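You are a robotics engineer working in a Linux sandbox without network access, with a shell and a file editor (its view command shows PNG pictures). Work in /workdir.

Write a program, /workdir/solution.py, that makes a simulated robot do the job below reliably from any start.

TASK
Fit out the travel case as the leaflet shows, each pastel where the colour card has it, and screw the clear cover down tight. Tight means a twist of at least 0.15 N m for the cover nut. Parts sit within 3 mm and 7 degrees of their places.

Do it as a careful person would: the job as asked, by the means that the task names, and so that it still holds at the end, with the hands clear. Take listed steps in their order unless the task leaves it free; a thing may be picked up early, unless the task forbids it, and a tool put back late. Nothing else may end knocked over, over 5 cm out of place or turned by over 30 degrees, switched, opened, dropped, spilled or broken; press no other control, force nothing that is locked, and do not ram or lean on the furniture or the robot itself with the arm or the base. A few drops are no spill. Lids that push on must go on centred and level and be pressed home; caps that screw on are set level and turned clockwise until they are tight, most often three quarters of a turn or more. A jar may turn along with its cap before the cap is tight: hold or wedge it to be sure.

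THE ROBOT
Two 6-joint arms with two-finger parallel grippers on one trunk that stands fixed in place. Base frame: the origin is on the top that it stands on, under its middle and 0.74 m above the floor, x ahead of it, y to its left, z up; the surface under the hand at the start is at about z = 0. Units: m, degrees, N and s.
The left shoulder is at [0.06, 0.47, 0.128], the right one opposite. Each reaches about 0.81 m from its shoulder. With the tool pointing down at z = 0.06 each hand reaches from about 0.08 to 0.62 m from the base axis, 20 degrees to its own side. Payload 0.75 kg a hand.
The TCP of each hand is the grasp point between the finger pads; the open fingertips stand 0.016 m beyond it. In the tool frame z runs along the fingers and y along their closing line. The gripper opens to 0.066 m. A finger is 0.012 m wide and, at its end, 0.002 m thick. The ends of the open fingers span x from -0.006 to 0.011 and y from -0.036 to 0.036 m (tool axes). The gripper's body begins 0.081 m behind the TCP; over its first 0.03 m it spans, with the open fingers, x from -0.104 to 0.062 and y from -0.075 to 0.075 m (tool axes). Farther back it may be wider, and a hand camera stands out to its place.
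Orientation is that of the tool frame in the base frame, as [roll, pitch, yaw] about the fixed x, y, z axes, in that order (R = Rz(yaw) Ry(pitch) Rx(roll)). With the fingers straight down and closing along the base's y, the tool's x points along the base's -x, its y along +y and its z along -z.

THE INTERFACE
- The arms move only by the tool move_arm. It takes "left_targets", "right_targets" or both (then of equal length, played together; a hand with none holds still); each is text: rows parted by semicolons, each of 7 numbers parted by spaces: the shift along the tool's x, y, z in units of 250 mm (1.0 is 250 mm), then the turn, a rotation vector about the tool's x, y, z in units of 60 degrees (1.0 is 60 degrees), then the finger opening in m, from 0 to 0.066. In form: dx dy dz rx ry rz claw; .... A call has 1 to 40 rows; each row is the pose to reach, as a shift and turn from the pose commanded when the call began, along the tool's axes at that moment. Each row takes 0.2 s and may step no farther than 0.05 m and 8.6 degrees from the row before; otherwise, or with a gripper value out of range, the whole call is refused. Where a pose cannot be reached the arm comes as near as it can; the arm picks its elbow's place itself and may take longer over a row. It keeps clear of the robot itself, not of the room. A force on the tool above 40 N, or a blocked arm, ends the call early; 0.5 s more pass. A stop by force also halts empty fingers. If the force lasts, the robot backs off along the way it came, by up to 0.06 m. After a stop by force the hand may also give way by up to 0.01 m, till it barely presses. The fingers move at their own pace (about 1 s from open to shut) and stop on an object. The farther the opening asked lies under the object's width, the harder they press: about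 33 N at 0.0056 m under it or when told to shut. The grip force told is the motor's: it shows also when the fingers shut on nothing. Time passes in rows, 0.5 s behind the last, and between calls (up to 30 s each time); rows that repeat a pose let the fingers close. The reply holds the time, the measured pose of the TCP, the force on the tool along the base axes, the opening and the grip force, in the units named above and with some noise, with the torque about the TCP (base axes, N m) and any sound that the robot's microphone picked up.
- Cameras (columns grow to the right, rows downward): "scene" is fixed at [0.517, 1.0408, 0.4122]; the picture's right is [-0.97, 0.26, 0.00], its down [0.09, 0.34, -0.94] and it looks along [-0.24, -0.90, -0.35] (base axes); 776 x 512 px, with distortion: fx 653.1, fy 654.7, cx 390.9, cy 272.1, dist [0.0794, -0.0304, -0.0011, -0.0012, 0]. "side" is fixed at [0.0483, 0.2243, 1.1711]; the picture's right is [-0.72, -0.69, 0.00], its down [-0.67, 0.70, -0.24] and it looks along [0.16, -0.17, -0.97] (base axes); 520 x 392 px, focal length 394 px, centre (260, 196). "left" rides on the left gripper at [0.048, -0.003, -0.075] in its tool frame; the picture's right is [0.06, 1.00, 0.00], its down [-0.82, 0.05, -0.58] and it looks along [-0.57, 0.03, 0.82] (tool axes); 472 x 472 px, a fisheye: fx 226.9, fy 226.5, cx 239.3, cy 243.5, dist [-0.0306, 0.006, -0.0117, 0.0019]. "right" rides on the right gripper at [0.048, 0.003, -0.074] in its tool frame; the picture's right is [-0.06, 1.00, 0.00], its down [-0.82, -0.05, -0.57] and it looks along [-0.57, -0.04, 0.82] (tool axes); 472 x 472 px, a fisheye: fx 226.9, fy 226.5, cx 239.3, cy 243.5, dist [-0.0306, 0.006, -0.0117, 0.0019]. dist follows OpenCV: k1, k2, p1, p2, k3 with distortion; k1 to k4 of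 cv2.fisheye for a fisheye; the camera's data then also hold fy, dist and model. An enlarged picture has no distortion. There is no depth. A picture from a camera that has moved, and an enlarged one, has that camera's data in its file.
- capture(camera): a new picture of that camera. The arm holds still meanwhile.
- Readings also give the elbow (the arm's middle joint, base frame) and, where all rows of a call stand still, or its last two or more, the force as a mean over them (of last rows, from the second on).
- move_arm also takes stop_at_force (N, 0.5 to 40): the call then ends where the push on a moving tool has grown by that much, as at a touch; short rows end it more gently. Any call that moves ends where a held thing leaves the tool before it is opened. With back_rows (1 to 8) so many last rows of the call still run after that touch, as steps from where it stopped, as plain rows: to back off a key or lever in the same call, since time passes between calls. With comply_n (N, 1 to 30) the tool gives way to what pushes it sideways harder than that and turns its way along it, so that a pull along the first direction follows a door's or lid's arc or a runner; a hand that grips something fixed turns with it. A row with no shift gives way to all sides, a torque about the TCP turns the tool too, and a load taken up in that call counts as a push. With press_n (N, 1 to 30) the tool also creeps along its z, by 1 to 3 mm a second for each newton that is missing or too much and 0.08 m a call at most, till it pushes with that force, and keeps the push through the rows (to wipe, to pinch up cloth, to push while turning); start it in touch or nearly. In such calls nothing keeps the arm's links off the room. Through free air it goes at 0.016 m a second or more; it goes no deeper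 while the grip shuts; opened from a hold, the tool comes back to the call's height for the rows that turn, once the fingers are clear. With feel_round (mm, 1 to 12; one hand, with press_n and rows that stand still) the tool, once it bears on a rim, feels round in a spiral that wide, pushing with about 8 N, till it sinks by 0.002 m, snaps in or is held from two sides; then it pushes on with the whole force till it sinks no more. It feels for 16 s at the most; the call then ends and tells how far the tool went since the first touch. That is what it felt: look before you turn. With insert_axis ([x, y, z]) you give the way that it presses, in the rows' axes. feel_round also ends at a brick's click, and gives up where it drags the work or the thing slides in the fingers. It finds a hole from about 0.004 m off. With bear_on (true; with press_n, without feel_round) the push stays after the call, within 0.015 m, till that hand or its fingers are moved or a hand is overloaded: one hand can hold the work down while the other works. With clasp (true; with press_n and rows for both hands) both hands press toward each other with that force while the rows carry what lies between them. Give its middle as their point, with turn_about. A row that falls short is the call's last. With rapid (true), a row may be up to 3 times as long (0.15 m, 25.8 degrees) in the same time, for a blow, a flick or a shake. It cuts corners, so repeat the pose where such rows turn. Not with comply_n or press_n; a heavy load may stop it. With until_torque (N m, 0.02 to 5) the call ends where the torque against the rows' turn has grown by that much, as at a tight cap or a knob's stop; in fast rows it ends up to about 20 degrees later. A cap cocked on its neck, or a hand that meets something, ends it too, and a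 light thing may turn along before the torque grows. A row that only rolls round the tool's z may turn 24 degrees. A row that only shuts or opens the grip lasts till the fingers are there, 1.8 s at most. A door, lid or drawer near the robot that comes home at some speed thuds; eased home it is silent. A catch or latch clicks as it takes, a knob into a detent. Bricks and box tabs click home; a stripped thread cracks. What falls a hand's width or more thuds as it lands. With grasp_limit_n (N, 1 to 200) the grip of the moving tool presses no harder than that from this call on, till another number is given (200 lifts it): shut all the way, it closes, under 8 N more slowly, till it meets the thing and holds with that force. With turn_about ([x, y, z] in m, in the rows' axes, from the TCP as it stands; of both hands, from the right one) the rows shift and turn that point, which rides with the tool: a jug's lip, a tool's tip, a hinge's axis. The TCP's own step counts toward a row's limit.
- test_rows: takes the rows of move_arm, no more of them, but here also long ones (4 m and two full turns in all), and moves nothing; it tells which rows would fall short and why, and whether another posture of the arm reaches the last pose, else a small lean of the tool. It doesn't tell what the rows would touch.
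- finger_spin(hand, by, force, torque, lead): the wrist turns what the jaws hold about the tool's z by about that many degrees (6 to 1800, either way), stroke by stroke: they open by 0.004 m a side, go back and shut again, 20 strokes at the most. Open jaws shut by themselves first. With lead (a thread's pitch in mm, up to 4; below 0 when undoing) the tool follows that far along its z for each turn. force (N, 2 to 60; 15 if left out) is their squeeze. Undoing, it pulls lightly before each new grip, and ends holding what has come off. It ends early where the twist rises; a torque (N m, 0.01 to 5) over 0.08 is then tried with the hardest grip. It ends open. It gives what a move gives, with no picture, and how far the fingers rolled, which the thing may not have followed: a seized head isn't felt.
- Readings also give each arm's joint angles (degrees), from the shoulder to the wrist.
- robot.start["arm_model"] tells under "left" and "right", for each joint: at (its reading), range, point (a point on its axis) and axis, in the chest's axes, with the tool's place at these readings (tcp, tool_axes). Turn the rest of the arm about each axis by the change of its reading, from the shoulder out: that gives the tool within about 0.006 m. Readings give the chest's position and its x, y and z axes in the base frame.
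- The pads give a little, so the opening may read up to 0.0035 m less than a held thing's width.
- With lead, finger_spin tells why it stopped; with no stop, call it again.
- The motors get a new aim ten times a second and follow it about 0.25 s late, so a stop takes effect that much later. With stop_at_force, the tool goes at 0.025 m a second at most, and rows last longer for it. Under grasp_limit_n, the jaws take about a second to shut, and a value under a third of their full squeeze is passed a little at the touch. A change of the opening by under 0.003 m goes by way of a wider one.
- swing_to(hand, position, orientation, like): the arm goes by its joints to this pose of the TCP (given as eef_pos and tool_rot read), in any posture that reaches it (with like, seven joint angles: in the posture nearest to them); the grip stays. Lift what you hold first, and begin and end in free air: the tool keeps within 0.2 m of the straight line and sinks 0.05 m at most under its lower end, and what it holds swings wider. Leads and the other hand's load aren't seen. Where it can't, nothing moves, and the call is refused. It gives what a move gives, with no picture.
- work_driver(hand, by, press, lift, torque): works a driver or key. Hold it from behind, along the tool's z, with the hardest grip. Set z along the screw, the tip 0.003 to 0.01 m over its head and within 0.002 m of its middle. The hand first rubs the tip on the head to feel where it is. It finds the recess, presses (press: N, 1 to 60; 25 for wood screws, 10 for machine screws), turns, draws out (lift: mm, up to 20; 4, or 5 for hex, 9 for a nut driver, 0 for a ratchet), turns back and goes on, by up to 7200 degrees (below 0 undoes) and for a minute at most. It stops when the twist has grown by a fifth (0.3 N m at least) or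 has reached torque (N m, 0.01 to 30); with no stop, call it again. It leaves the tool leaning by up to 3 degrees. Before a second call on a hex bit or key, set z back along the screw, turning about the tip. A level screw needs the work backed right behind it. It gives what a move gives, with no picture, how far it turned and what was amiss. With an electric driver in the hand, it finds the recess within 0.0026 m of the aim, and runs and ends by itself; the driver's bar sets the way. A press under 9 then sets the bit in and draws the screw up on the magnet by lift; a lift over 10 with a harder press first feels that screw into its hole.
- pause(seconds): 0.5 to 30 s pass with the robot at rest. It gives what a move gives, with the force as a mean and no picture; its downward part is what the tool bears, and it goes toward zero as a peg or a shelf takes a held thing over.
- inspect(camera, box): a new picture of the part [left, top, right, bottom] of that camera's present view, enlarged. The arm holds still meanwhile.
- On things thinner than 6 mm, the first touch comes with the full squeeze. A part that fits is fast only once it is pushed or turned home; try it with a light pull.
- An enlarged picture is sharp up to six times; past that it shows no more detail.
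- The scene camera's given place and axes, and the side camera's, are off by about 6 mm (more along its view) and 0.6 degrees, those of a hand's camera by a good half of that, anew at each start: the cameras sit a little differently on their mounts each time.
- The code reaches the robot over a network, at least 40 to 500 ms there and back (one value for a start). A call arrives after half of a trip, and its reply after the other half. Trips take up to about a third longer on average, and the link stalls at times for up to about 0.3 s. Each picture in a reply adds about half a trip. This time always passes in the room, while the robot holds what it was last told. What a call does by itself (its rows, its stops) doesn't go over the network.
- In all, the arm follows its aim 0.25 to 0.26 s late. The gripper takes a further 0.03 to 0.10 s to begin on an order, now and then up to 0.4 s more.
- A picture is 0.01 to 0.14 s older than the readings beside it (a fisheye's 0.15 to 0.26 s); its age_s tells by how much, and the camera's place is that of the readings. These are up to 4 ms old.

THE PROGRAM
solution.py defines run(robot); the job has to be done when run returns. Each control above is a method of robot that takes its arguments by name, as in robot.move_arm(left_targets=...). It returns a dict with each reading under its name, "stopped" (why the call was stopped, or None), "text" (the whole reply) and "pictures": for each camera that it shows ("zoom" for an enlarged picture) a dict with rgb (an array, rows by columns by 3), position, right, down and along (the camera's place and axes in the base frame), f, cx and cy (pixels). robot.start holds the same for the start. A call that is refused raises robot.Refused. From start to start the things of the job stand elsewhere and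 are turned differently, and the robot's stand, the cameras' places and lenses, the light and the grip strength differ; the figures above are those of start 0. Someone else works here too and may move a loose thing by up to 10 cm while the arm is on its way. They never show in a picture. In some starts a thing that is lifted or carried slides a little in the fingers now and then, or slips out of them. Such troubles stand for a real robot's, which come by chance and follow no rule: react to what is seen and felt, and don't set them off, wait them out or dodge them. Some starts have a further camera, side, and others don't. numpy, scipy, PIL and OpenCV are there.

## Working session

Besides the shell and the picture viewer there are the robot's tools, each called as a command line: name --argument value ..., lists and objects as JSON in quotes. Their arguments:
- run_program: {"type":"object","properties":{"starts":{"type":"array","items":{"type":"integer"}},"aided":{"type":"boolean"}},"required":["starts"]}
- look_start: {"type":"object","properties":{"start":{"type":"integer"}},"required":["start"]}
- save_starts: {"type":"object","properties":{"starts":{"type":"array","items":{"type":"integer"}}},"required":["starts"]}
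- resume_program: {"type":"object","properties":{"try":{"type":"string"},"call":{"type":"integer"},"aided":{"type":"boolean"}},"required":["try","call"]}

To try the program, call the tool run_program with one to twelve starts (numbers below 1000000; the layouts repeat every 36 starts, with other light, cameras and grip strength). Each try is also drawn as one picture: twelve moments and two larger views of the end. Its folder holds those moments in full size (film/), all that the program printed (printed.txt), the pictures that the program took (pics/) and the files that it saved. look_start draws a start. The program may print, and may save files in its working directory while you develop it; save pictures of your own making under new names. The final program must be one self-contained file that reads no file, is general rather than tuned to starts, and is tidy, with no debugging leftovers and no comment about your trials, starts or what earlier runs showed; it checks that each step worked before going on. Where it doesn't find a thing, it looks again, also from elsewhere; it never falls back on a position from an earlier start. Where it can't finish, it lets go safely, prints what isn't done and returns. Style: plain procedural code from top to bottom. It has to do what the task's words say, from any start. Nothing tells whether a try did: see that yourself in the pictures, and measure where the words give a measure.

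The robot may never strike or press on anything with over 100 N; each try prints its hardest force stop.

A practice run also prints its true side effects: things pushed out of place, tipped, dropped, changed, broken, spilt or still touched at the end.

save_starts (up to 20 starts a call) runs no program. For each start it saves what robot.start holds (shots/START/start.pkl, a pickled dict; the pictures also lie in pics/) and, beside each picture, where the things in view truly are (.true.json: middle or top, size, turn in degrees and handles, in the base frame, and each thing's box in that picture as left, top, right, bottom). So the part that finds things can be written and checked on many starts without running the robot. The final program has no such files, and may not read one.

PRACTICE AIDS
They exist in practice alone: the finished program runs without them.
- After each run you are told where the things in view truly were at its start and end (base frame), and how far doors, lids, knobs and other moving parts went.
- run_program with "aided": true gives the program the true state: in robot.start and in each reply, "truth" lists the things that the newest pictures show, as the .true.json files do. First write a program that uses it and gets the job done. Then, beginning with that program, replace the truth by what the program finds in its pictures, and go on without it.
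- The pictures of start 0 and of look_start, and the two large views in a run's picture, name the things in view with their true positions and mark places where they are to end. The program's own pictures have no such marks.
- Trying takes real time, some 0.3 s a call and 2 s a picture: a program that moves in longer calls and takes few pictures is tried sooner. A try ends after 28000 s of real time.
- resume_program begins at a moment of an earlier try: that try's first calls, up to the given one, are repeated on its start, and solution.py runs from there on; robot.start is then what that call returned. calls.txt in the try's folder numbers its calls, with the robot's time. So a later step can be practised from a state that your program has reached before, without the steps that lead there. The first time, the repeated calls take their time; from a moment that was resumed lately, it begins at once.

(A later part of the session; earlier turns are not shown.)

```bash
cd /workdir; cat src/60_find.py
```

```text
# ---------------------------------------------------------------- finding the things

CELL = 2 * MM
TABLE_X, TABLE_Y = np.arange(-0.07, 0.7, CELL), np.arange(-0.575, 0.69, CELL)
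CARD, LEAFLET = (0.303, 0.216), (0.426, 0.303)
CARD_FIELDS = [(up, across) for across in (102, 34, -34, -102) for up in (66, 108, 150)]
KNOB_TINT, NUT_TINT = np.array([0.55, 0.42, 0.33]), np.array([1, 0.85, 0.3])
SIDES = np.array([[1, 0], [-1, 0], [0, 1], [0, -1]])


def grid(xs, ys, z=0.0):
    return np.stack(np.broadcast_arrays(xs[:, None], ys[None], z), -1)


def edge_map(views, z):
    """The edges that the views show at this height over the table, as products xx, 2 xy and yy of a capped gradient."""
    total, weights = 0, 1e-3
    for view in views:
        image, seen = from_above(view, TABLE_X, TABLE_Y, z)
        along_x, along_y = np.gradient(np.log(image + 40), axis=(0, 1))
        xx, xy, yy = ((a * b).sum(2) for a, b in ((along_x, along_x), (along_x, along_y), (along_y, along_y)))
        eye = view["camera"][:3, 3]
        weight = seen * (eye[2] / ((TABLE_X[:, None] - eye[0]) ** 2 + (TABLE_Y - eye[1]) ** 2 + eye[2] ** 2)) ** 4
        total, weights = total + np.dstack([xx, 2 * xy, yy]) * (weight / (xx + yy + 0.028 ** 2))[..., None], weights + weight
    return np.float32(total / weights[..., None])


def edge_along(edges, start, end):
    """For each cell of an edge map, how well an edge runs along the line between these offsets from it."""
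    points = line_edges(start, end, 100)
    span = int(max(norm(start), norm(end)) / CELL) + 2
    x, y = (np.maximum(1 - abs(points[:, [axis]] / CELL - np.arange(-span, span + 1)), 0) for axis in (0, 1))
    cos, sin = points[0, 3:5]
    return cv2.filter2D(edges @ np.float32([sin * sin - 0.3, -sin * cos, cos * cos - 0.3]), -1, np.float32(x.T @ y / 70))


def outline(kind):
    """The lines around a thing's top, which is a rectangle or else a circle."""
    x, y, _ = SIZE[kind] / 2
    corners = ring_edges(1.04 * x, 0, 8)[:, :3] if x == y else np.array([[x, y, 0], [0, y, 0], [-x, y, 0], [-x, -y, 0], [0, -y, 0], [x, -y, 0]])
    return np.stack([corners, np.roll(corners, 1, 0)], 1)


def matches(edges, usable, lines, degrees, most):
    """The poses, at any of these turns, at which all the lines lie on edges, with their scores and the best first."""
    scores = np.array([np.mean([np.log(np.maximum(edge_along(edges, *line), 0) + 0.1) for line in apply(turn("z", yaw * DEG), lines)], 0)
                       for yaw in degrees])
    best = np.exp(scores.max(0)) * usable
    rows, columns = np.nonzero((best == ndimage.maximum_filter(best, 11)) & (best > 0.2))
    order = np.argsort(-best[rows, columns])[:most]
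    return [(best[i, j], flat(TABLE_X[i], TABLE_Y[j], 0, degrees[scores[:, i, j].argmax()] * DEG))
            for i, j in zip(rows[order], columns[order])]


def nearest_views(views, pose, count):
    """The nearest views that show all around the pose."""
    points = apply(pose, ring_edges(15 * MM, 10 * MM, 8)[:, :3])
    showing = [view for view in views if (sample(view["free"], project(view, points)) > 2).all()]
    return sorted(showing, key=lambda view: norm(eye_in(view, pose)))[:count]


def tint(view, pose, kind):
    """The colour of a thing's top as a share of that of the table around it."""
    length, width, height = SIZE[kind]
    top = ring_edges(1, height, 16)[:, :3] * [0.33 * length, 0.28 * width, 1]
    around = project(view, apply(pose, np.concatenate([ring_edges(1, 0, 40)[:, :3] * (SIZE[kind] / 2 + gap) for gap in (0.022, 0.03, 0.04)])))
    ground = sample(view["image"], around)[sample(view["free"], around) > 2]
    return np.median(sample(view["image"], project(view, apply(pose, top))), 0) / np.percentile(ground, 65, axis=0)


def outside(pose, half, points):
    """How far points lie outside a box about this pose; negative within."""
    excess = abs(apply(inv(pose), points)) - half
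    return norm(np.maximum(excess, 0), axis=-1) + np.minimum(excess.max(-1), 0)


def board_prints(views, pose, ups, acrosses):
    """What each view shows on a grid in the plane of a board, and where it shows that well."""
    points = apply(pose, grid(ups, acrosses))
    images, seen = [], []
    for view in views:
        pixels, ray = project(view, points), view["camera"][:3, 3] - points
        images.append(sample(view["image"], pixels))
        seen.append((sample(view["free"], pixels) > 3) & (ray @ pose[:3, 2] > 0.5 * norm(ray, axis=2)))
    return np.array(images), np.float32(seen)


def find_board(views, y, width, height):
    """The leaning board near y, as the plane on which the views agree about the print. Its pose is at the middle of
    its foot, with x up the board and z out of its face."""
    step = 3 * MM

    def plane(values):
        return flat(values[0] / 100, y, 0, values[1] * 5 * DEG) @ turn("y", -60 * DEG)

    def agreement(values, blur, reach):
        images, seen = board_prints(views, plane(values), np.arange(0.02, height, step), np.arange(-reach, reach, step))
        fine, coarse = (ndimage.gaussian_filter(np.log(images[..., 2] + 20) * seen, (0, size, size))
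                        / (ndimage.gaussian_filter(seen, (0, size, size)) + 1e-6) for size in (blur, 3 * blur))
        detail = (fine - coarse) * seen
        return detail.sum(0) ** 2 - (detail ** 2).sum(0), (detail ** 2).sum(0), seen.sum(0)

    def cost(values, blur):
        shared, energy, count = agreement(values, blur, 0.45 * width)
        return -shared.sum() / ((energy * (count - 1)).sum() + 1e-6)

    views = sorted(views, key=lambda view: abs(view["camera"][1, 3] - y) + 0.3 * abs(view["camera"][1, 2]))[:5]
    values = min(itertools.product(np.arange(44, 66, 1.5), range(-4, 5, 2)), key=lambda values: cost(values, 2))
    for blur in (2, 0.7):
        simplex = values + np.eye(3, 2) * blur / 2
        values = minimize(cost, values, (blur,), "Nelder-Mead", options={"initial_simplex": simplex, "xatol": 0.05, "fatol": 1}).x
    shared, _, count = agreement(values, 0.7, width)
    printed = np.clip(np.maximum(shared / (count * (count - 1) + 1e-6), 0).mean(0), 0, 0.003)
    window = np.convolve(np.ones(round((width - 0.02) / step)), np.ones(5))
    dbg("board", values, cost(values, 0.7))  #D
    return plane(values) @ shift(y=np.convolve(printed, window, "same").argmax() * step - width)


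def find_boards(views):
    """The colour card and the leaflet, each as its pose, width and height."""
    card = find_board(views, -0.15, *CARD)
    fields = [(up - 16, up + 16, across - 28, across + 28) for up, across in CARD_FIELDS] + [(38, 177.5, -141.7, 141.7)]
    edges = np.concatenate([box_edges(boxes_mm((*field, -0.1, 0, 1)), 12 * MM) for field in fields])
    fits = [fit_pose(facing_views(views, card)[:4], lambda eye: edges, card @ shift(y=y), spread([3, 10, 3], [1.5, 0.3, 1]), (14, 5))
            for y in np.arange(-115, 116, 23) * MM]
    fit = max(fits, key=lambda fit: fit["share"])
    dbg("card shares", np.array([fit["share"] for fit in fits]))  #D
    dbg_fit("card", facing_views(views, card)[:1], lambda eye: edges, fit, card)  #D
    views = [masked(view, [apply(fit["pose"], edges[:, :3] * [1.25, 1.1, 1])]) for view in views]
    return [(fit["pose"], *CARD), (find_board(views, 0.3, *LEAFLET), *LEAFLET)]


def facing_views(views, card):
    """The views in the order of how well they show the card."""
    ups, acrosses = np.linspace(0.04, 0.18, 9), np.linspace(-0.14, 0.14, 15)
    return sorted(views, key=lambda view: -board_prints([view], card, ups, acrosses)[1].mean() / norm(eye_in(view, card)) ** 0.3)


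def read_card(views, card):
    """The colour of each field of the card, as a share of that of the paper beside it."""
    colours = []
    for up, across in CARD_FIELDS:
        acrosses = np.linspace(across - 22, across + 22, 20) * MM
        images, seen = board_prints(views, card, (up + np.array([-11, -10, 10, 11])) * MM, acrosses)
        paper, clear = board_prints(views, card, np.linspace(9, 32, 8) * MM, acrosses)
        shares = [np.median(image[part > 0], 0) / np.percentile(white[rest > 0], 80, axis=0)
                  for image, part, white, rest in zip(images, seen, paper, clear) if part.mean() > 0.5 and rest.mean() > 0.3]
        if not shares:
            raise Trouble("the colour card can't be read")
        colours.append(np.median(shares, 0))
    return np.array(colours)


def open_table(world, margin):
    """Which cells of the table lie so far from the fixtures."""
    points = grid(TABLE_X, TABLE_Y)
    fixtures = [(world["case"], (0.082, 0.161, 1)), (world["case"] @ shift(-0.08), (0.022, 0.055, 1))]
    fixtures += [(flat(*pose[:2, 3], 0, yaw_of(pose)) @ shift(0.2), (0.2, width / 2, 1)) for pose, width, _ in world["boards"]]
    fixtures += [(world["rack"], (0.035, 0.044, 1))] if "rack" in world else []
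    fixtures += [(shift(*arm["shoulder"]) @ shift(-0.1), (0.17, 0.085, 1)) for arm in world["arms"]]
    return np.all([outside(pose, half, points) > margin for pose, half in fixtures], 0) & (norm(points, axis=-1) > 0.055)


def fit_boxes(views, boxes, found):
    """The best fit of a body on the table, from any of these matches."""
    edges = box_edges(boxes, 4 * MM)
    fits = [fit_pose(nearest_views(views, pose, 4), lambda eye: unhidden(edges, boxes, eye), pose, spread([6, 6, 0.2], [0.05, 0.05, 3]), (9, 3))
            for _, pose in found if nearest_views(views, pose, 1)]
    dbg("boxes", [round(float(fit["share"]), 2) for fit in fits])  #D
    if not fits:
        raise Trouble("the rack or the tray is not in sight")
    return level(max(fits, key=lambda fit: fit["share"])["pose"], 0)


def find_rack(world, views):
    """The rack, by the tops of its three dividers."""
    lines = np.concatenate([outline("divider") + [0, y, 0] for y in ROW_X])
    poses = matches(edge_map(views, 26 * MM), open_table(world, 35 * MM), lines, range(0, 180, 6), 2)
    return fit_boxes(views, np.r_[solid("rack"), boxes_mm(*[(-63, 63, y - 2.5, y + 2.5, 4, 26.6, 2) for y in ROW_X / MM])], poses)


def find_tray(world, views):
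    return fit_boxes(views, TRAY_BOXES, matches(edge_map(views, 11 * MM), open_table(world, 0.1), outline("tray"), range(-20, 21, 2), 2))


def cover_around(views, knob):
    """The cover's pose about its knob: the turn at which its outline is a step to a darker tint."""
    outline = box_edges(solid("cover"), 4 * MM)
    outline = outline[outline[:, 2] < MM, :3]
    outward = np.sign(outline) * (abs(outline) > SIZE["cover"] / 2) * 3 * MM
    poses = [flat(*knob[:3, 3], yaw) for yaw in np.arange(0, 180, 0.5) * DEG]
    score = 0
    for view in views:
        pixels = [project(view, np.array([apply(pose, outline + side * outward + [0, 0, 1.5 * MM]) for pose in poses])) for side in (1, -1)]
        seen = np.all([sample(view["free"], part) > 2 for part in pixels], 0)
        outer, inner = (np.log(sample(view["image"], part)[..., 0] + 5) for part in pixels)
        score = score + (seen * np.interp(outer - inner, (-0.3, -0.06, 0.06, 0.2, 0.4), (0, -1, 1, 1, 0))).sum(1)
    dbg("cover score", round(score.max()), round(np.roll(score, -score.argmax())[40:-40].max()))  #D
    return poses[score.argmax()]


def floor_under(world, pose):
    return TRAY_FLOOR if outside(world["tray"], SIZE["tray"] * [0.5, 0.5, 9], pose[:3, 3]) < 0 else 0.0


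def recognise(world, views, kind, expected, doubt):
    """What the views show of a thing of this kind near the pose: its pose, its colour and the evidence for it."""
    fit = fit_pose(views, SHAPE[kind], expected, doubt, (8, 3))
    thing = {"kind": kind, "pose": fit["pose"], "evidence": 0}
    for view in nearest_views(views, fit["pose"], 1):
        colour = tint(view, fit["pose"], MARK[kind])
        unlike = {"pastel": norm(world["colours"] - colour, axis=1).min(), "cover": norm(colour - KNOB_TINT),
                  "nut": norm(colour / colour[0] - NUT_TINT), "divider": 0}[kind]
        thing.update(colour=colour, evidence=fit["share"] + min(0.5 * norm(colour - 1), 0.3) - 2 * max(unlike - 0.17, 0))
    if len(views) == 1: dbg_fit(kind, views, SHAPE[kind], fit, expected); dbg("   evidence", round(thing["evidence"], 2), thing.get("colour"))  #D
    return thing


def find_loose(world, views, kind):
    """All that looks like a thing of this kind on the open table."""
    mark = MARK[kind]
    degrees = range(0, 180, 12) if kind == "pastel" else [0]
    found = []
    for score, pose in matches(edge_map(views, SIZE[mark][2] + MM), open_table(world, 6 * MM), outline(mark), degrees, 20):
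        if score > 0.5 and nearest_views(views, pose, 1):
            thing = recognise(world, nearest_views(views, pose, 2), kind, level(pose, floor_under(world, pose)), spread([3, 3, 1], [0.1, 0.1, 8]))
            found.append({**thing, "evidence": thing["evidence"] + 2 * (score - 0.7)})
    return [thing for thing in found if thing["evidence"] > 0.5]
```

```bash
cd /workdir; cat src/70_plan.py src/75_survey.py
```

```text
# ---------------------------------------------------------------- choosing grips and ways

JOINT_RANGE = np.array([[-125, -35, 15, -100, 15, -166], [125, 77, 152, 100, 121, 166]]) * DEG
PAD = np.array([3.8, 0, 12]) * MM


def obstacles(world, moving=None):
    """All that is known to stand in the room, the table first, as the frames and half sizes of boxes."""
    bodies = [(world["case"], np.concatenate([CASE_BOXES, CASE_FITTINGS, *world["fitted"].values()])), (np.eye(4), ROBOT_BOXES),
              (world["rack"], solid("rack")), (world["tray"], TRAY_BOXES)]
    bodies += [(pose, np.array([[0, height + 0.01, -width / 2 - 0.008, width / 2 + 0.008, -0.1, 0.004]])) for pose, width, height in world["boards"]]
    bodies += [(thing["pose"], solid(thing["kind"])) for thing in world["loose"] if thing is not moving]
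    frames = [inv(pose @ shift(*(box[0:6:2] + box[1:6:2]) / 2)) for pose, boxes in bodies for box in boxes]
    return np.array(frames), np.concatenate([(boxes[:, 1:6:2] - boxes[:, 0:6:2]) / 2 for _, boxes in bodies])


def gaps(room, points):
    """How far the nearest of the points stays from each obstacle."""
    frames, halves = room
    return (abs(frames[:, :3, :3] @ np.transpose(points) + frames[:, :3, 3:]) - halves[..., None]).max(1).min(1)


def grips(kind):
    """The ways to hold a thing: the tool's pose in the thing's frame, the width held, the opening before and a cost."""
    length, width, _ = SIZE[MARK[kind]]
    yaws = {"pastel": (0, 90, 180, 270), "divider": (0, 180), "cover": (75, 105, 255, 285), "nut": range(0, 360, 30)}[kind]
    tips = {"pastel": (8.5, 13), "divider": (11.5,), "cover": (6,), "nut": (4,)}[kind]
    found = []
    for yaw, lean, tip in itertools.product(yaws, np.arange(-30, 41, 10) * DEG, tips):
        across = length if yaw % 180 else width
        height = (tip + 4 * np.cos(lean) + 5.6 * abs(np.sin(lean))) * MM
        pad = PAD * [kind != "nut", 1, 1]
        found.append({"tool": down(0, 0, height, yaw * DEG, lean) @ shift(*-pad), "width": across, "opening": across + 11 * MM,
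                      "cost": (4 if lean > 0 else 16) * lean ** 2 + 6 * (tip > tips[0]) + 2 * (across > width), "fits": across == width and not (kind == "nut" and lean)})
    return found


def strain(arm, tool):
    """How awkward it is for the arm to come down to this pose; infinite where it can't, or would lie across the trunk."""
    wrist = tool[:3, 3] - HAND * tool[:3, 2]
    if norm(wrist - arm["shoulder"]) > UPPER_ARM + FOREARM or wrist[0] < 0.085 and wrist[1] * arm["side"] < 0:
        return np.inf
    q = np.array([joints(arm, shift(z=lift) @ tool) for lift in (0, max(TRAVEL_HEIGHT - tool[2, 3], 0))])
    if (q < JOINT_RANGE[0]).any() or (q > JOINT_RANGE[1]).any():
        return np.inf
    return 8 * max(0.95 - q[0, 2], 0) ** 2 + q[0, 3] ** 2 + 0.05 * q[0, 5] ** 2


def within_reach(arm, tool):
    """The pose, drawn toward the shoulder as far as needed."""
    x, y, z = tool[:3, 3] - HAND * tool[:3, 2] - arm["shoulder"]
    excess = max(1 - np.sqrt(0.585 ** 2 - z ** 2) / np.hypot(x, y), 0)
    return shift(-excess * x, -excess * y) @ tool


def effort(room, arm, pose, grip):
    """The cost of having the fingers around a thing at this pose."""
    tool = pose @ grip["tool"]
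    cost = strain(arm, tool)
    if cost == np.inf:
        return cost
    gap = gaps(room, apply(tool, np.concatenate(hand_bodies(grip["opening"])))).min()
    return cost + np.interp(gap / MM, (-1, 0, 2, 6), (20, 8, 0.6, 0), left=np.inf)


def holds(world, room, kind, pose):
    """Each arm and grip that can hold a thing at this pose, with its cost, the easiest first."""
    found = [(grip["cost"] + effort(room, arm, pose, grip), arm, grip) for grip in grips(kind) for arm in world["arms"]]
    return sorted((hold for hold in found if hold[0] < np.inf), key=lambda hold: hold[0])


def direct_move(room, firsts, goals):
    """The cheapest way to one of the goals in one grip: its cost, the arm, the grip and the goal."""
    moves = [(cost + effort(room, arm, goal, grip), arm, grip, goal) for cost, arm, grip in firsts for goal in goals]
    return min(moves, key=lambda move: move[0], default=[np.inf])


def move_by_table(room, firsts, lasts):
    """The first half of the cheapest way on which the thing is laid on the table and taken up anew."""
    spots = [point for point in grid(np.arange(0.09, 0.46, 0.025), np.arange(-0.4, 0.41, 0.025)).reshape(-1, 3) if gaps(room, [point])[1:].min() > 0.034]
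    spots = sorted(spots, key=lambda point: norm(point - [0.2, 0, 0]))[:50]
    moves = []
    for point, yaw in itertools.product(spots, np.arange(0, 360, 30) * DEG):
        spot = flat(*point, yaw)
        halves = [min(((cost + strain(arm, spot @ grip["tool"]), arm, grip) for cost, arm, grip in options[:8]), key=lambda half: half[0], default=[np.inf])
                  for options in (firsts, lasts)]
        moves.append((halves[0][0] + halves[1][0], spot, halves))
    for cost, spot, halves in sorted(moves, key=lambda move: move[0]):
        if cost < np.inf and all(effort(room, arm, spot, grip) < strain(arm, spot @ grip["tool"]) + 0.4 for _, arm, grip in halves):
            return cost, *halves[0][1:], spot
    return [np.inf]


def way_through(arm, poses):
    """Poses from each of these to the next, by the joints but at a steadily changing height."""
    way = []
    for start, end in zip(poses, poses[1:]):
        leg = by_joints(arm, start, end, 0.032)
        way += [shift(z=z - pose[2, 3]) @ pose for pose, z in zip(leg, np.linspace(start[2, 3], end[2, 3], len(leg) + 1)[1:])]
    return way


def other_arm(world, arm):
    return next(other for other in world["arms"] if other is not arm)


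def resting_pose(arm):
    return down(0.33, 0.45 * arm["side"], 0.23, 0, -10 * DEG)


def park(arm):
    if apart(tool_of(arm), resting_pose(arm)) > 0.03 or tool_of(arm)[2, 3] < 0.2:
        rise(arm)
        aside = max(0.25, tool_of(arm)[1, 3] * arm["side"])
        follow(arm, way_through(arm, [tool_of(arm), down(0.3, aside * arm["side"], 0.2), resting_pose(arm)]))


def draw_clear(world, arm):
    """Carry what the hand holds low over the table, to the nearest spot where it can rise clear of the arm's base."""
    thing = arm["load"]
    room, points = obstacles(world), points_on(thing["kind"], np.eye(4))
    start = level(thing["pose"], thing["pose"][2, 3] + 20 * MM)

    def merit(end):
        low, high = (min(gaps(room, apply(pose, points)).min() for pose in way)
                     for way in (straight(start, end, 0.02, 10), [shift(z=z) @ end for z in (0.03, 0.06)]))
        return 3 * min(low, 5 * MM) + min(high, 20 * MM) - 0.1 * apart(start, end) - 0.01 * abs(yaw_of(inv(start) @ end))

    moves = itertools.product(np.arange(-20, 101, 20) * MM, np.arange(-100, 101, 25) * MM, np.arange(-60, 61, 20) * DEG)
    end = max((shift(x, y) @ start @ turn("z", yaw) for x, y, yaw in moves), key=merit)
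    dbg("draw clear", (end - start)[:2, 3] / MM, round(yaw_of(inv(start) @ end) / DEG), round(merit(end) / MM))  #D
    way = straight(tool_of(arm) @ thing["held"], start, 7 * MM) + straight(start, end, 0.01, 4)
    follow(arm, [pose @ inv(thing["held"]) for pose in way])
    thing["pose"] = shift(z=-20 * MM) @ end


def travel(world, arm, tool):
    """Rise, cross over on the clearest way and come down to the pose, with the other arm out of the way."""
    park(other_arm(world, arm))
    rise(arm)
    room, points = obstacles(world), np.concatenate(hand_bodies(arm["opening"]))
    if arm["load"]:
        points = np.r_[points, points_on(arm["load"]["kind"], arm["load"]["held"])]
    start, end = raised(tool_of(arm)), raised(tool)
    detours = [[down(x, y * arm["side"], z, yaw_of(pose) + np.pi) for pose in (start, end)]
               for x, y, z in ((0.36, 0.2, 0.1), (0.25, 0.15, 0.1), (0.33, 0.33, 0.1), (0.3, 0.2, 0.16))]
    best = -np.inf, []
    for detour in [[]] + detours:
        way = way_through(arm, [start, *detour, end])
        gap = min((gaps(room, apply(pose, points)).min() for pose in way[:-1]), default=1)
        best = max(best, (gap, way), key=lambda entry: entry[0])
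        if gap > 8 * MM:
            break
    dbg("travel", arm["name"], "gap", round(best[0] / MM), len(detour), len(best[1]))  #D
    if best[0] < -3 * MM:
        raise Trouble("there is no clear way")
    follow(arm, best[1] + [end] + straight(end, tool, 0.012))
# ---------------------------------------------------------------- looking the table over

LOOKOUTS = ((0.49, 0.40, 0.25, 0, 10), (0.45, 0.17, 0.28, 0, 30), (0.43, 0.12, 0.22, 0, 0), (0.26, 0.06, 0.2, -60, 0),
            (0.09, 0.13, 0.2, -80, 0), (0.14, 0.22, 0.2, -70, -15), (0.28, 0.26, 0.2, -20, -10), (0.33, 0.45, 0.23, 0, -10))


def look_around(world):
    """Views of the whole table from high above, by one hand after the other."""
    views = []
    for arm in world["arms"]:
        park(arm)
    for arm in world["arms"]:
        arm["opening"] = OPEN
        for x, y, z, yaw, lean in LOOKOUTS:
            follow(arm, way_through(arm, [tool_of(arm), down(x, y * arm["side"], z, yaw * arm["side"] * DEG, lean * DEG)]))
            views.append(look(arm))
    return views


def survey(world):
    """Find the fixtures and calibrate the arms. Gives the views that were taken."""
    views = look_around(world)
    for arm in world["arms"]:
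        calibrate_mount(arm, [view for view in views if view["arm"] is arm])
    for view in map(posed, views):
        score, pose = rough_case(view)
        seen = sight_case(world, view, pose, spread(10, 2), (16, 6)) if score > 0.45 else None
        if seen is not None:
            world["case"] = seen
    if "case" not in world:
        raise Trouble("the case is not in sight")
    calibrate(world)
    views = [posed(view) for view in views]
    world["boards"] = find_boards(views)
    world["colours"] = read_card(views, world["boards"][0][0])
    world["rack"] = find_rack(world, views)
    world["tray"] = find_tray(world, views)
    world["loose"] = [{"kind": "divider", "pose": world["rack"] @ shift(0, y, RACK_FLOOR)} for y in ROW_X]
    for arm in world["arms"]:
        for x, y, z, yaw, lean in ((-0.06, 0.06, 0.12, 0, 0), (0, 0.05, 0.11, -90, 15), (0, 0.13, 0.1, -170, 0)):
            travel(world, arm, within_reach(arm, world["case"] @ down(x, y * arm["side"], z, yaw * arm["side"] * DEG, lean * DEG)))
            sight_case(world, look(arm), world["case"], spread(3, 0.7), (6,))
    calibrate(world)
    return [posed(view) for view in views]


def take_stock(world, views):
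    """Note where the parts lie that are still to be fitted."""
    wanted = [place["kind"] for place in world["to do"] if place["kind"] != "divider"]
    found = [thing for kind in sorted(set(wanted)) for thing in find_loose(world, views, kind)]
    for thing in found:
        thing["evidence"] -= 0.25 * sum(apart(thing["pose"], pose) < 10 * MM for pose in world["vacant"])
    world["loose"] = [thing for thing in world["loose"] if thing["kind"] == "divider"]
    for thing in sorted(found, key=lambda thing: -thing["evidence"]):
        if thing["kind"] in wanted and all(apart(thing["pose"], other["pose"]) > 17 * MM for other in world["loose"]):
            if thing["kind"] == "cover":
                thing["pose"] = cover_around(nearest_views(views, thing["pose"], 6), thing["pose"])
            wanted.remove(thing["kind"])
            world["loose"].append(thing)
    world["stock taken"] = True
    dbg("STOCK missing", wanted, [(t["kind"], round(float(t["evidence"]), 2)) for t in world["loose"][-3:] if "evidence" in t], len(found))  #D


def choices(world, place):
    """The loose things that belong at the place. Pastels are shared out among all open pockets by their colours."""
    things = [thing for thing in world["loose"] if thing["kind"] == place["kind"]]
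    if place["kind"] != "pastel" or not things:
        return things
    pockets = [other for other in world["to do"] if other["kind"] == "pastel"]
    unlike = np.array([[norm(thing["colour"] - world["colours"][pocket["field"]]) for pocket in pockets] for thing in things])
    return [things[i] for i, j in zip(*linear_sum_assignment(np.minimum(unlike, 0.5))) if pockets[j] is place and unlike[i, j] < 0.36]
```

```bash
cd /workdir; cat src/80_handle.py src/90_job.py
```

```text
# ---------------------------------------------------------------- measuring a part from close by

def look_at(world, arm, thing):
    """Find the thing's pose anew from above it."""
    view = look(arm)
    seen = recognise(world, [view], thing["kind"], thing["pose"], spread([4, 4, 0.7], [0.3, 0.3, 3 if thing["kind"] == "divider" else 8]))
    if seen["evidence"] < 0.68:
        world["vacant"].append(thing["pose"])
        raise Trouble(f"the {thing['kind']} is not where it was")
    if thing["kind"] == "cover":
        seen["pose"] = flat(*seen["pose"][:3, 3], yaw_of(thing["pose"]))
    thing.update(seen)


def zoom_in(view, kind, pose):
    size = SIZE[MARK[kind]]
    return look_closely(view, apply(pose, size * [0, 0, 0.7]), 0.5 * size[0] + 10 * MM)


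def look_from_two_sides(world, arm, kind, pose):
    """The case's pose as the hand sees it, and enlarged views of a part at the case: the hand's own from above, and
    the other hand's from the side, which tells heights. The case's edges tie that view to the first."""
    view, other, part = look(arm), other_arm(world, arm), points_on(MARK[kind], pose)
    case = sight_case(world, masked(view, [part]), world["case"], spread(2, 0.5), (4,))
    case = world["case"] if case is None else case
    above = zoom_in(view, kind, pose)
    post = within_reach(other, down(pose[0, 3], pose[1, 3] + 0.28 * other["side"], 0.15, -90 * DEG * other["side"], 15 * DEG))
    if apart(tool_of(other), post) > 0.02 or tool_of(other)[2, 3] > 0.18:
        other["opening"] = OPEN
        follow(other, way_through(other, [tool_of(other), post]))
    side = look_closely(look(other), np.r_[(case[0, 3] + pose[0, 3]) / 2, pose[1, 3], CASE_TOP], 0.085)
    side = masked(side, [apply(view["tool"], body) for body in hand_bodies(arm["width"])])
    fit = fit_pose([masked(side, [part])], case_shape(world), case, spread(2, 0.3), (14, 4))
    dbg_fit("sidecase", [masked(side, [part])], case_shape(world), fit, case)  #D
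    return case, [above] + [{**side, "camera": case @ inv(fit["pose"]) @ side["camera"]}] * int(fit["share"] > 0.4)


def fit_part(views, kind, expected, narrow, wide):
    """The fit of a part within the narrow doubt, unless one within the wide doubt is clearly better."""
    fits = [fit_pose(views, SHAPE[kind], expected, narrow, (16, 5)), fit_pose(views, SHAPE[kind], expected, wide, (48, 14, 5))]
    fit = fits[int(fits[1]["share"] > fits[0]["share"] + 0.04)]
    for view in views: dbg_fit("part " + kind + str([round(float(f["share"]), 2) for f in fits]), [view], SHAPE[kind], fit, expected)  #D
    return fit


def fit_load(arm, views):
    """Find how the thing lies in the fingers, between which it can slide and swivel."""
    thing = arm["load"]
    closing = abs(thing["held"][1, :3])
    fit = fit_part(views, thing["kind"], tool_of(arm) @ thing["held"], spread(1.5 - closing, 0.7 + 1.5 * closing), spread(3.5 - 3 * closing, 2 + 5 * closing))
    if fit["share"] > 0.4:
        thing["held"] = inv(tool_of(arm)) @ fit["pose"]


def look_at_seat(world, arm, thing, seat):
    """Find the pose of a thing that was set on its seat. Gives its shift and its turn from there."""
    case, views = look_from_two_sides(world, arm, thing["kind"], world["case"] @ seat)
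    fit = fit_part(views, thing["kind"], case @ seat, spread(1, 1.5), spread(3, 6))
    if fit["share"] < 0.35:
        raise Trouble(f"the {thing['kind']} is not at its place")
    thing["pose"] = fit["pose"]
    dbg("SEAT", thing["kind"], round(fit["share"], 2), untwist(inv(case @ seat) @ fit["pose"]) * U)  #D
    return np.split(untwist(inv(case @ seat) @ fit["pose"]), 2)


# ---------------------------------------------------------------- taking up and setting down

SQUEEZE = {"divider": 200, "pastel": 14, "cover": 200, "nut": 20}
ENTRY = {"divider": 23 * MM, "pastel": 6 * MM, "cover": 17 * MM, "nut": 14 * MM}
PLAY = {"divider": 0.6 * MM, "pastel": 1.2 * MM, "cover": 1.2 * MM, "nut": 0.8 * MM}
HOVER = {"divider": 36 * MM, "pastel": 25 * MM, "cover": 31 * MM, "nut": 28 * MM}


def take_off_list(things, thing):
    things[:] = [other for other in things if other is not thing]


def reach_around(arm, thing, grip):
    glide(arm, shift(z=22 * MM) @ thing["pose"] @ grip["tool"])
    if lower(arm, inv(grip["tool"]), thing["pose"], 10 * MM, 4 * MM) > 3 * MM:
        raise Trouble(f"the fingers don't get around the {thing['kind']}")


def take_up(world, arm, thing, grip):
    kind, held = thing["kind"], inv(grip["tool"])
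    reach_around(arm, thing, grip)
    set_fingers(arm, 0, SQUEEZE[kind])
    dbg("width", arm["width"])  #D
    if not -4 * MM < arm["width"] - grip["width"] < 2 * MM or arm["width"] < 2 * MM:
        set_fingers(arm, min(max(grip["opening"], arm["width"] + 6 * MM), OPEN))
        raise Trouble(f"the fingers missed the {kind}")
    take_off_list(world["loose"], thing)
    arm["load"] = thing
    held[[0, 2], 3] = (inv(tool_of(arm)) @ thing["pose"])[[0, 2], 3]
    thing.update(held=held, grip=grip)
    if kind == "cover" and thing["pose"][2, 3] < 20 * MM:
        draw_clear(world, arm)


def let_go(world, arm):
    thing, arm["load"] = arm["load"], None
    thing["pose"] = tool_of(arm) @ thing["held"]
    world["loose"].append(thing)
    set_fingers(arm, thing["grip"]["opening"])
    rise(arm)


def lay_down(world, arm, spot):
    """Lay what the hand holds on the table."""
    thing = arm["load"]
    travel(world, arm, shift(z=18 * MM) @ spot @ inv(thing["held"]))
    if thing["kind"] != "divider":
        fit_load(arm, [zoom_in(look(arm), thing["kind"], tool_of(arm) @ thing["held"])])
    lower(arm, thing["held"], spot, 2 * MM, 3 * MM)
    let_go(world, arm)
    thing["pose"] = level(thing["pose"], spot[2, 3])


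def insert(world, arm, seat):
    """Line up what the hand holds with its seat, a pose in the case's frame, and lower it home."""
    thing = arm["load"]
    kind, goal = thing["kind"], world["case"] @ seat
    for _ in range(8):
        travel(world, arm, shift(z=HOVER[kind]) @ goal @ inv(thing["held"]))
        case, views = look_from_two_sides(world, arm, kind, tool_of(arm) @ thing["held"])
        fit_load(arm, views)
        goal = case @ seat
        off = untwist(inv(goal) @ tool_of(arm) @ thing["held"])
        dbg("line up", off * U)  #D
        if norm(off[3:5]) > 3.5 * DEG:
            continue
        left = lower(arm, thing["held"], goal, ENTRY[kind], PLAY[kind], SIZE[kind][0])
        dbg("LEFT", kind, round(left / MM, 1))  #D
        if (2 * MM < left < 9.5 * MM) if kind == "nut" else left < 2.5 * MM:
            return
    raise Trouble(f"the {kind} does not go home")


# ---------------------------------------------------------------- screwing

PITCH, STROKE_END, TIGHT = 1 * MM, 155 * DEG, 0.15
AROUND_NUT = SIZE["nut"][0] + 14 * MM


def run_down(arm, lowest):
    """Turn the nut between the fingers by one stroke and go back for the next. Tells whether it has become snug."""
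    set_fingers(arm, 0, SQUEEZE["nut"])
    stroke, snug = STROKE_END - joints(arm, arm["reading"])[5], False
    height = max(tool_of(arm)[2, 3] - PITCH, lowest)
    try:
        roll(arm, stroke, 8.4, PITCH * stroke / (2 * np.pi), until_torque=0.1)
    except Trouble:
        snug = True
    centre = np.r_[tool_of(arm)[:2, 3], height]
    dbg("stroke", tool_of(arm)[:3, 3] / MM, round(lowest / MM), arm["width"], arm["twist"], arm["push"])  #D
    set_fingers(arm, AROUND_NUT)
    roll(arm, -STROKE_END - joints(arm, arm["reading"])[5], 22)
    send(arm, [shift(*0.6 * (centre - tool_of(arm)[:3, 3])) @ arm["command"]] * 3)
    return snug


def tighten(arm):
    """Turn a snug nut on in small steps with the full grip, to twice the twist that is asked, as the readings are
    rough. Tells whether it bore enough, beyond the wrist's own friction, in several readings."""
    idle, twists = [], [0, 0, 0]
    for _ in range(3):
        roll(arm, 4 * DEG, 5)
        idle.append(arm["twist"])
    set_fingers(arm, 0)
    while len(twists) < 19 and sorted(twists)[-2] < 2 * TIGHT:
        roll(arm, 4 * DEG, 5)
        twists.append(arm["twist"] - np.mean(idle))
    dbg("TWISTS", LOG[-1][2][arm["name"] + "_grasp_force"], idle, np.array(twists[3:]))  #D
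    set_fingers(arm, AROUND_NUT)
    return sorted(twists)[-3] > 1.3 * TIGHT


def screw_down(world, arm, seat):
    """Screw the nut that the hand has set on its stud down, till it lies on the cover and is tight."""
    nut, arm["load"] = arm["load"], None
    lowest = (world["case"] @ seat @ nut["grip"]["tool"])[2, 3]
    for strokes in (8, 2, 2, 2):
        try:
            tight = any((run_down(arm, lowest) or stroke > strokes) and tighten(arm) for stroke in range(strokes + 3))
        except Trouble:
            tight = False
            set_fingers(arm, AROUND_NUT)
        travel(world, arm, raised(world["case"] @ seat @ nut["grip"]["tool"]))
        off, _ = look_at_seat(world, arm, nut, seat)
        if norm(off[:2]) > 3 * MM:
            raise Trouble("the nut is not on its stud")
        if tight and off[2] < 1.5 * MM:
            return
        nut["pose"] = flat(*nut["pose"][:3, 3], yaw_of(world["case"] @ seat))
        reach_around(arm, nut, nut["grip"])
    raise Stuck("the nut does not get tight")
# ---------------------------------------------------------------- the job

def list_places():
    """The places to fill, in the leaflet's order, with their poses in the case's frame."""
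    places = [{"kind": "divider", "name": f"divider {k + 1}", "seat": flat(0, y, SLOT_FLOOR)} for k, y in enumerate(SLOT_Y)]
    places += [{"kind": "pastel", "name": f"pastel {k % 3 + 1} of bay {k // 3 + 1}", "seat": flat(x, y, POCKET_FLOOR, np.pi / 2), "field": k}
               for k, (y, x) in enumerate(itertools.product(BAY_Y, ROW_X))]
    places += [{"kind": "cover", "name": "the cover", "seat": flat(0, 0, CASE_TOP, np.pi / 2)}]
    return places + [{"kind": "nut", "name": f"nut {k + 1}", "seat": flat(0, y, CASE_TOP + SIZE["cover"][2])} for k, y in enumerate(STUD_Y)]


def plan(world, thing, place):
    """The arm, the grip and the goal for the thing's next move, and whether that is its last."""
    room, kind = obstacles(world, thing), thing["kind"]
    goals = [world["case"] @ place["seat"] @ turn("z", yaw * DEG) for yaw in range(0, 360, 30 if kind == "nut" else 180)]
    firsts, lasts = holds(world, room, kind, thing["pose"]), holds(world, room, kind, goals[0])
    direct = direct_move(room, [hold for hold in firsts if hold[2]["fits"]], goals)
    by_table = move_by_table(room, firsts, [hold for hold in lasts if hold[2]["fits"]]) if direct[0] > 3 else [np.inf]
    dbg("PLAN", place["name"], round(direct[0], 1), round(by_table[0], 1))  #D
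    if min(direct[0], by_table[0]) == np.inf:
        raise Trouble(f"no grip takes the {kind} to its place")
    return (*direct[1:], True) if direct[0] < by_table[0] + 2.5 else (*by_table[1:], False)


def check_seat(world, arm, thing, seat):
    """Tells whether the thing sits at its place. If it doesn't, it stays among the loose things."""
    off, tilt = look_at_seat(world, arm, thing, seat)
    return norm(off) < 2.6 * MM and norm(tilt) < 5.5 * DEG


def advance(world, place):
    """Move the part for this place once. Tells whether it is home now."""
    for arm in world["arms"]:
        if arm["load"]:
            lay_down(world, arm, arm["load"]["pose"])
    if not world["stock taken"] or not choices(world, place):
        take_stock(world, look_around(world))
    if not choices(world, place):
        raise Trouble("it is nowhere in sight")
    thing = min(choices(world, place), key=lambda thing: apart(thing["pose"], world["case"] @ place["seat"]))
    arm, grip, goal, last = plan(world, thing, place)
    arm["opening"] = grip["opening"]
    travel(world, arm, raised(thing["pose"] @ grip["tool"], 0.075))
    look_at(world, arm, thing)
    if all(other is not thing for other in choices(world, place)):
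        return False
    take_up(world, arm, thing, grip)
    if not last:
        lay_down(world, arm, goal)
        return False
    seat = inv(world["case"]) @ goal
    insert(world, arm, seat)
    if thing["kind"] == "nut":
        screw_down(world, arm, seat)
    else:
        let_go(world, arm)
        if not check_seat(world, arm, thing, seat):
            dbg("TROUBLE not seated")  #D
            return False
    corners = points_on(MARK[thing["kind"]], place["seat"])
    world["fitted"][place["name"]] = np.r_[np.c_[corners.min(0) - MM, corners.max(0) + MM].ravel(), 0][None]
    take_off_list(world["loose"], thing)
    return True


def fill(world, place):
    """Fill a place. After any trouble the table is looked over again."""
    reason = "it does not sit right"
    for _ in range(8):
        try:
            if advance(world, place):
                return
        except (Trouble, world["refused"]) as trouble:
            dbg("TROUBLE", trouble)  #D
            reason, world["stock taken"] = trouble, False
            for arm in world["arms"]:
                if arm["load"] and isinstance(trouble, Dropped):
                    dbg("DROPPED", (tool_of(arm) @ arm["load"]["held"])[:3, 3] / MM, arm["load"]["pose"][:3, 3] / MM, arm["width"])  #D
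                    arm["load"] = None
                    KEEP.setdefault("drop", []).append(slim(look(arm)))  #D
    raise Stuck(reason)


def run(robot):
    world = {"arms": [new_arm(name, robot) for name in ("left", "right")], "to do": list_places(), "fitted": {}, "vacant": [],
             "refused": robot.Refused}
    for arm in world["arms"]:
        note(arm, robot.start)
        lose_step(arm)
    try:
        for arm in world["arms"][::-1]:
            swing(arm, resting_pose(arm))
        take_stock(world, survey(world))
        while world["to do"]:
            fill(world, world["to do"][0])
            world["to do"].pop(0)
    except (Trouble, Stuck, robot.Refused) as trouble:
        print(f"Stopped: {trouble}. Not done: {', '.join(place['name'] for place in world['to do'])}.")
    for arm in world["arms"]:
        try:
            if arm["load"]:
                lay_down(world, arm, arm["load"]["pose"])
            park(arm)
        except (Trouble, robot.Refused) as trouble:
            print(f"The {arm['name']} hand could not get clear: {trouble}.")
```

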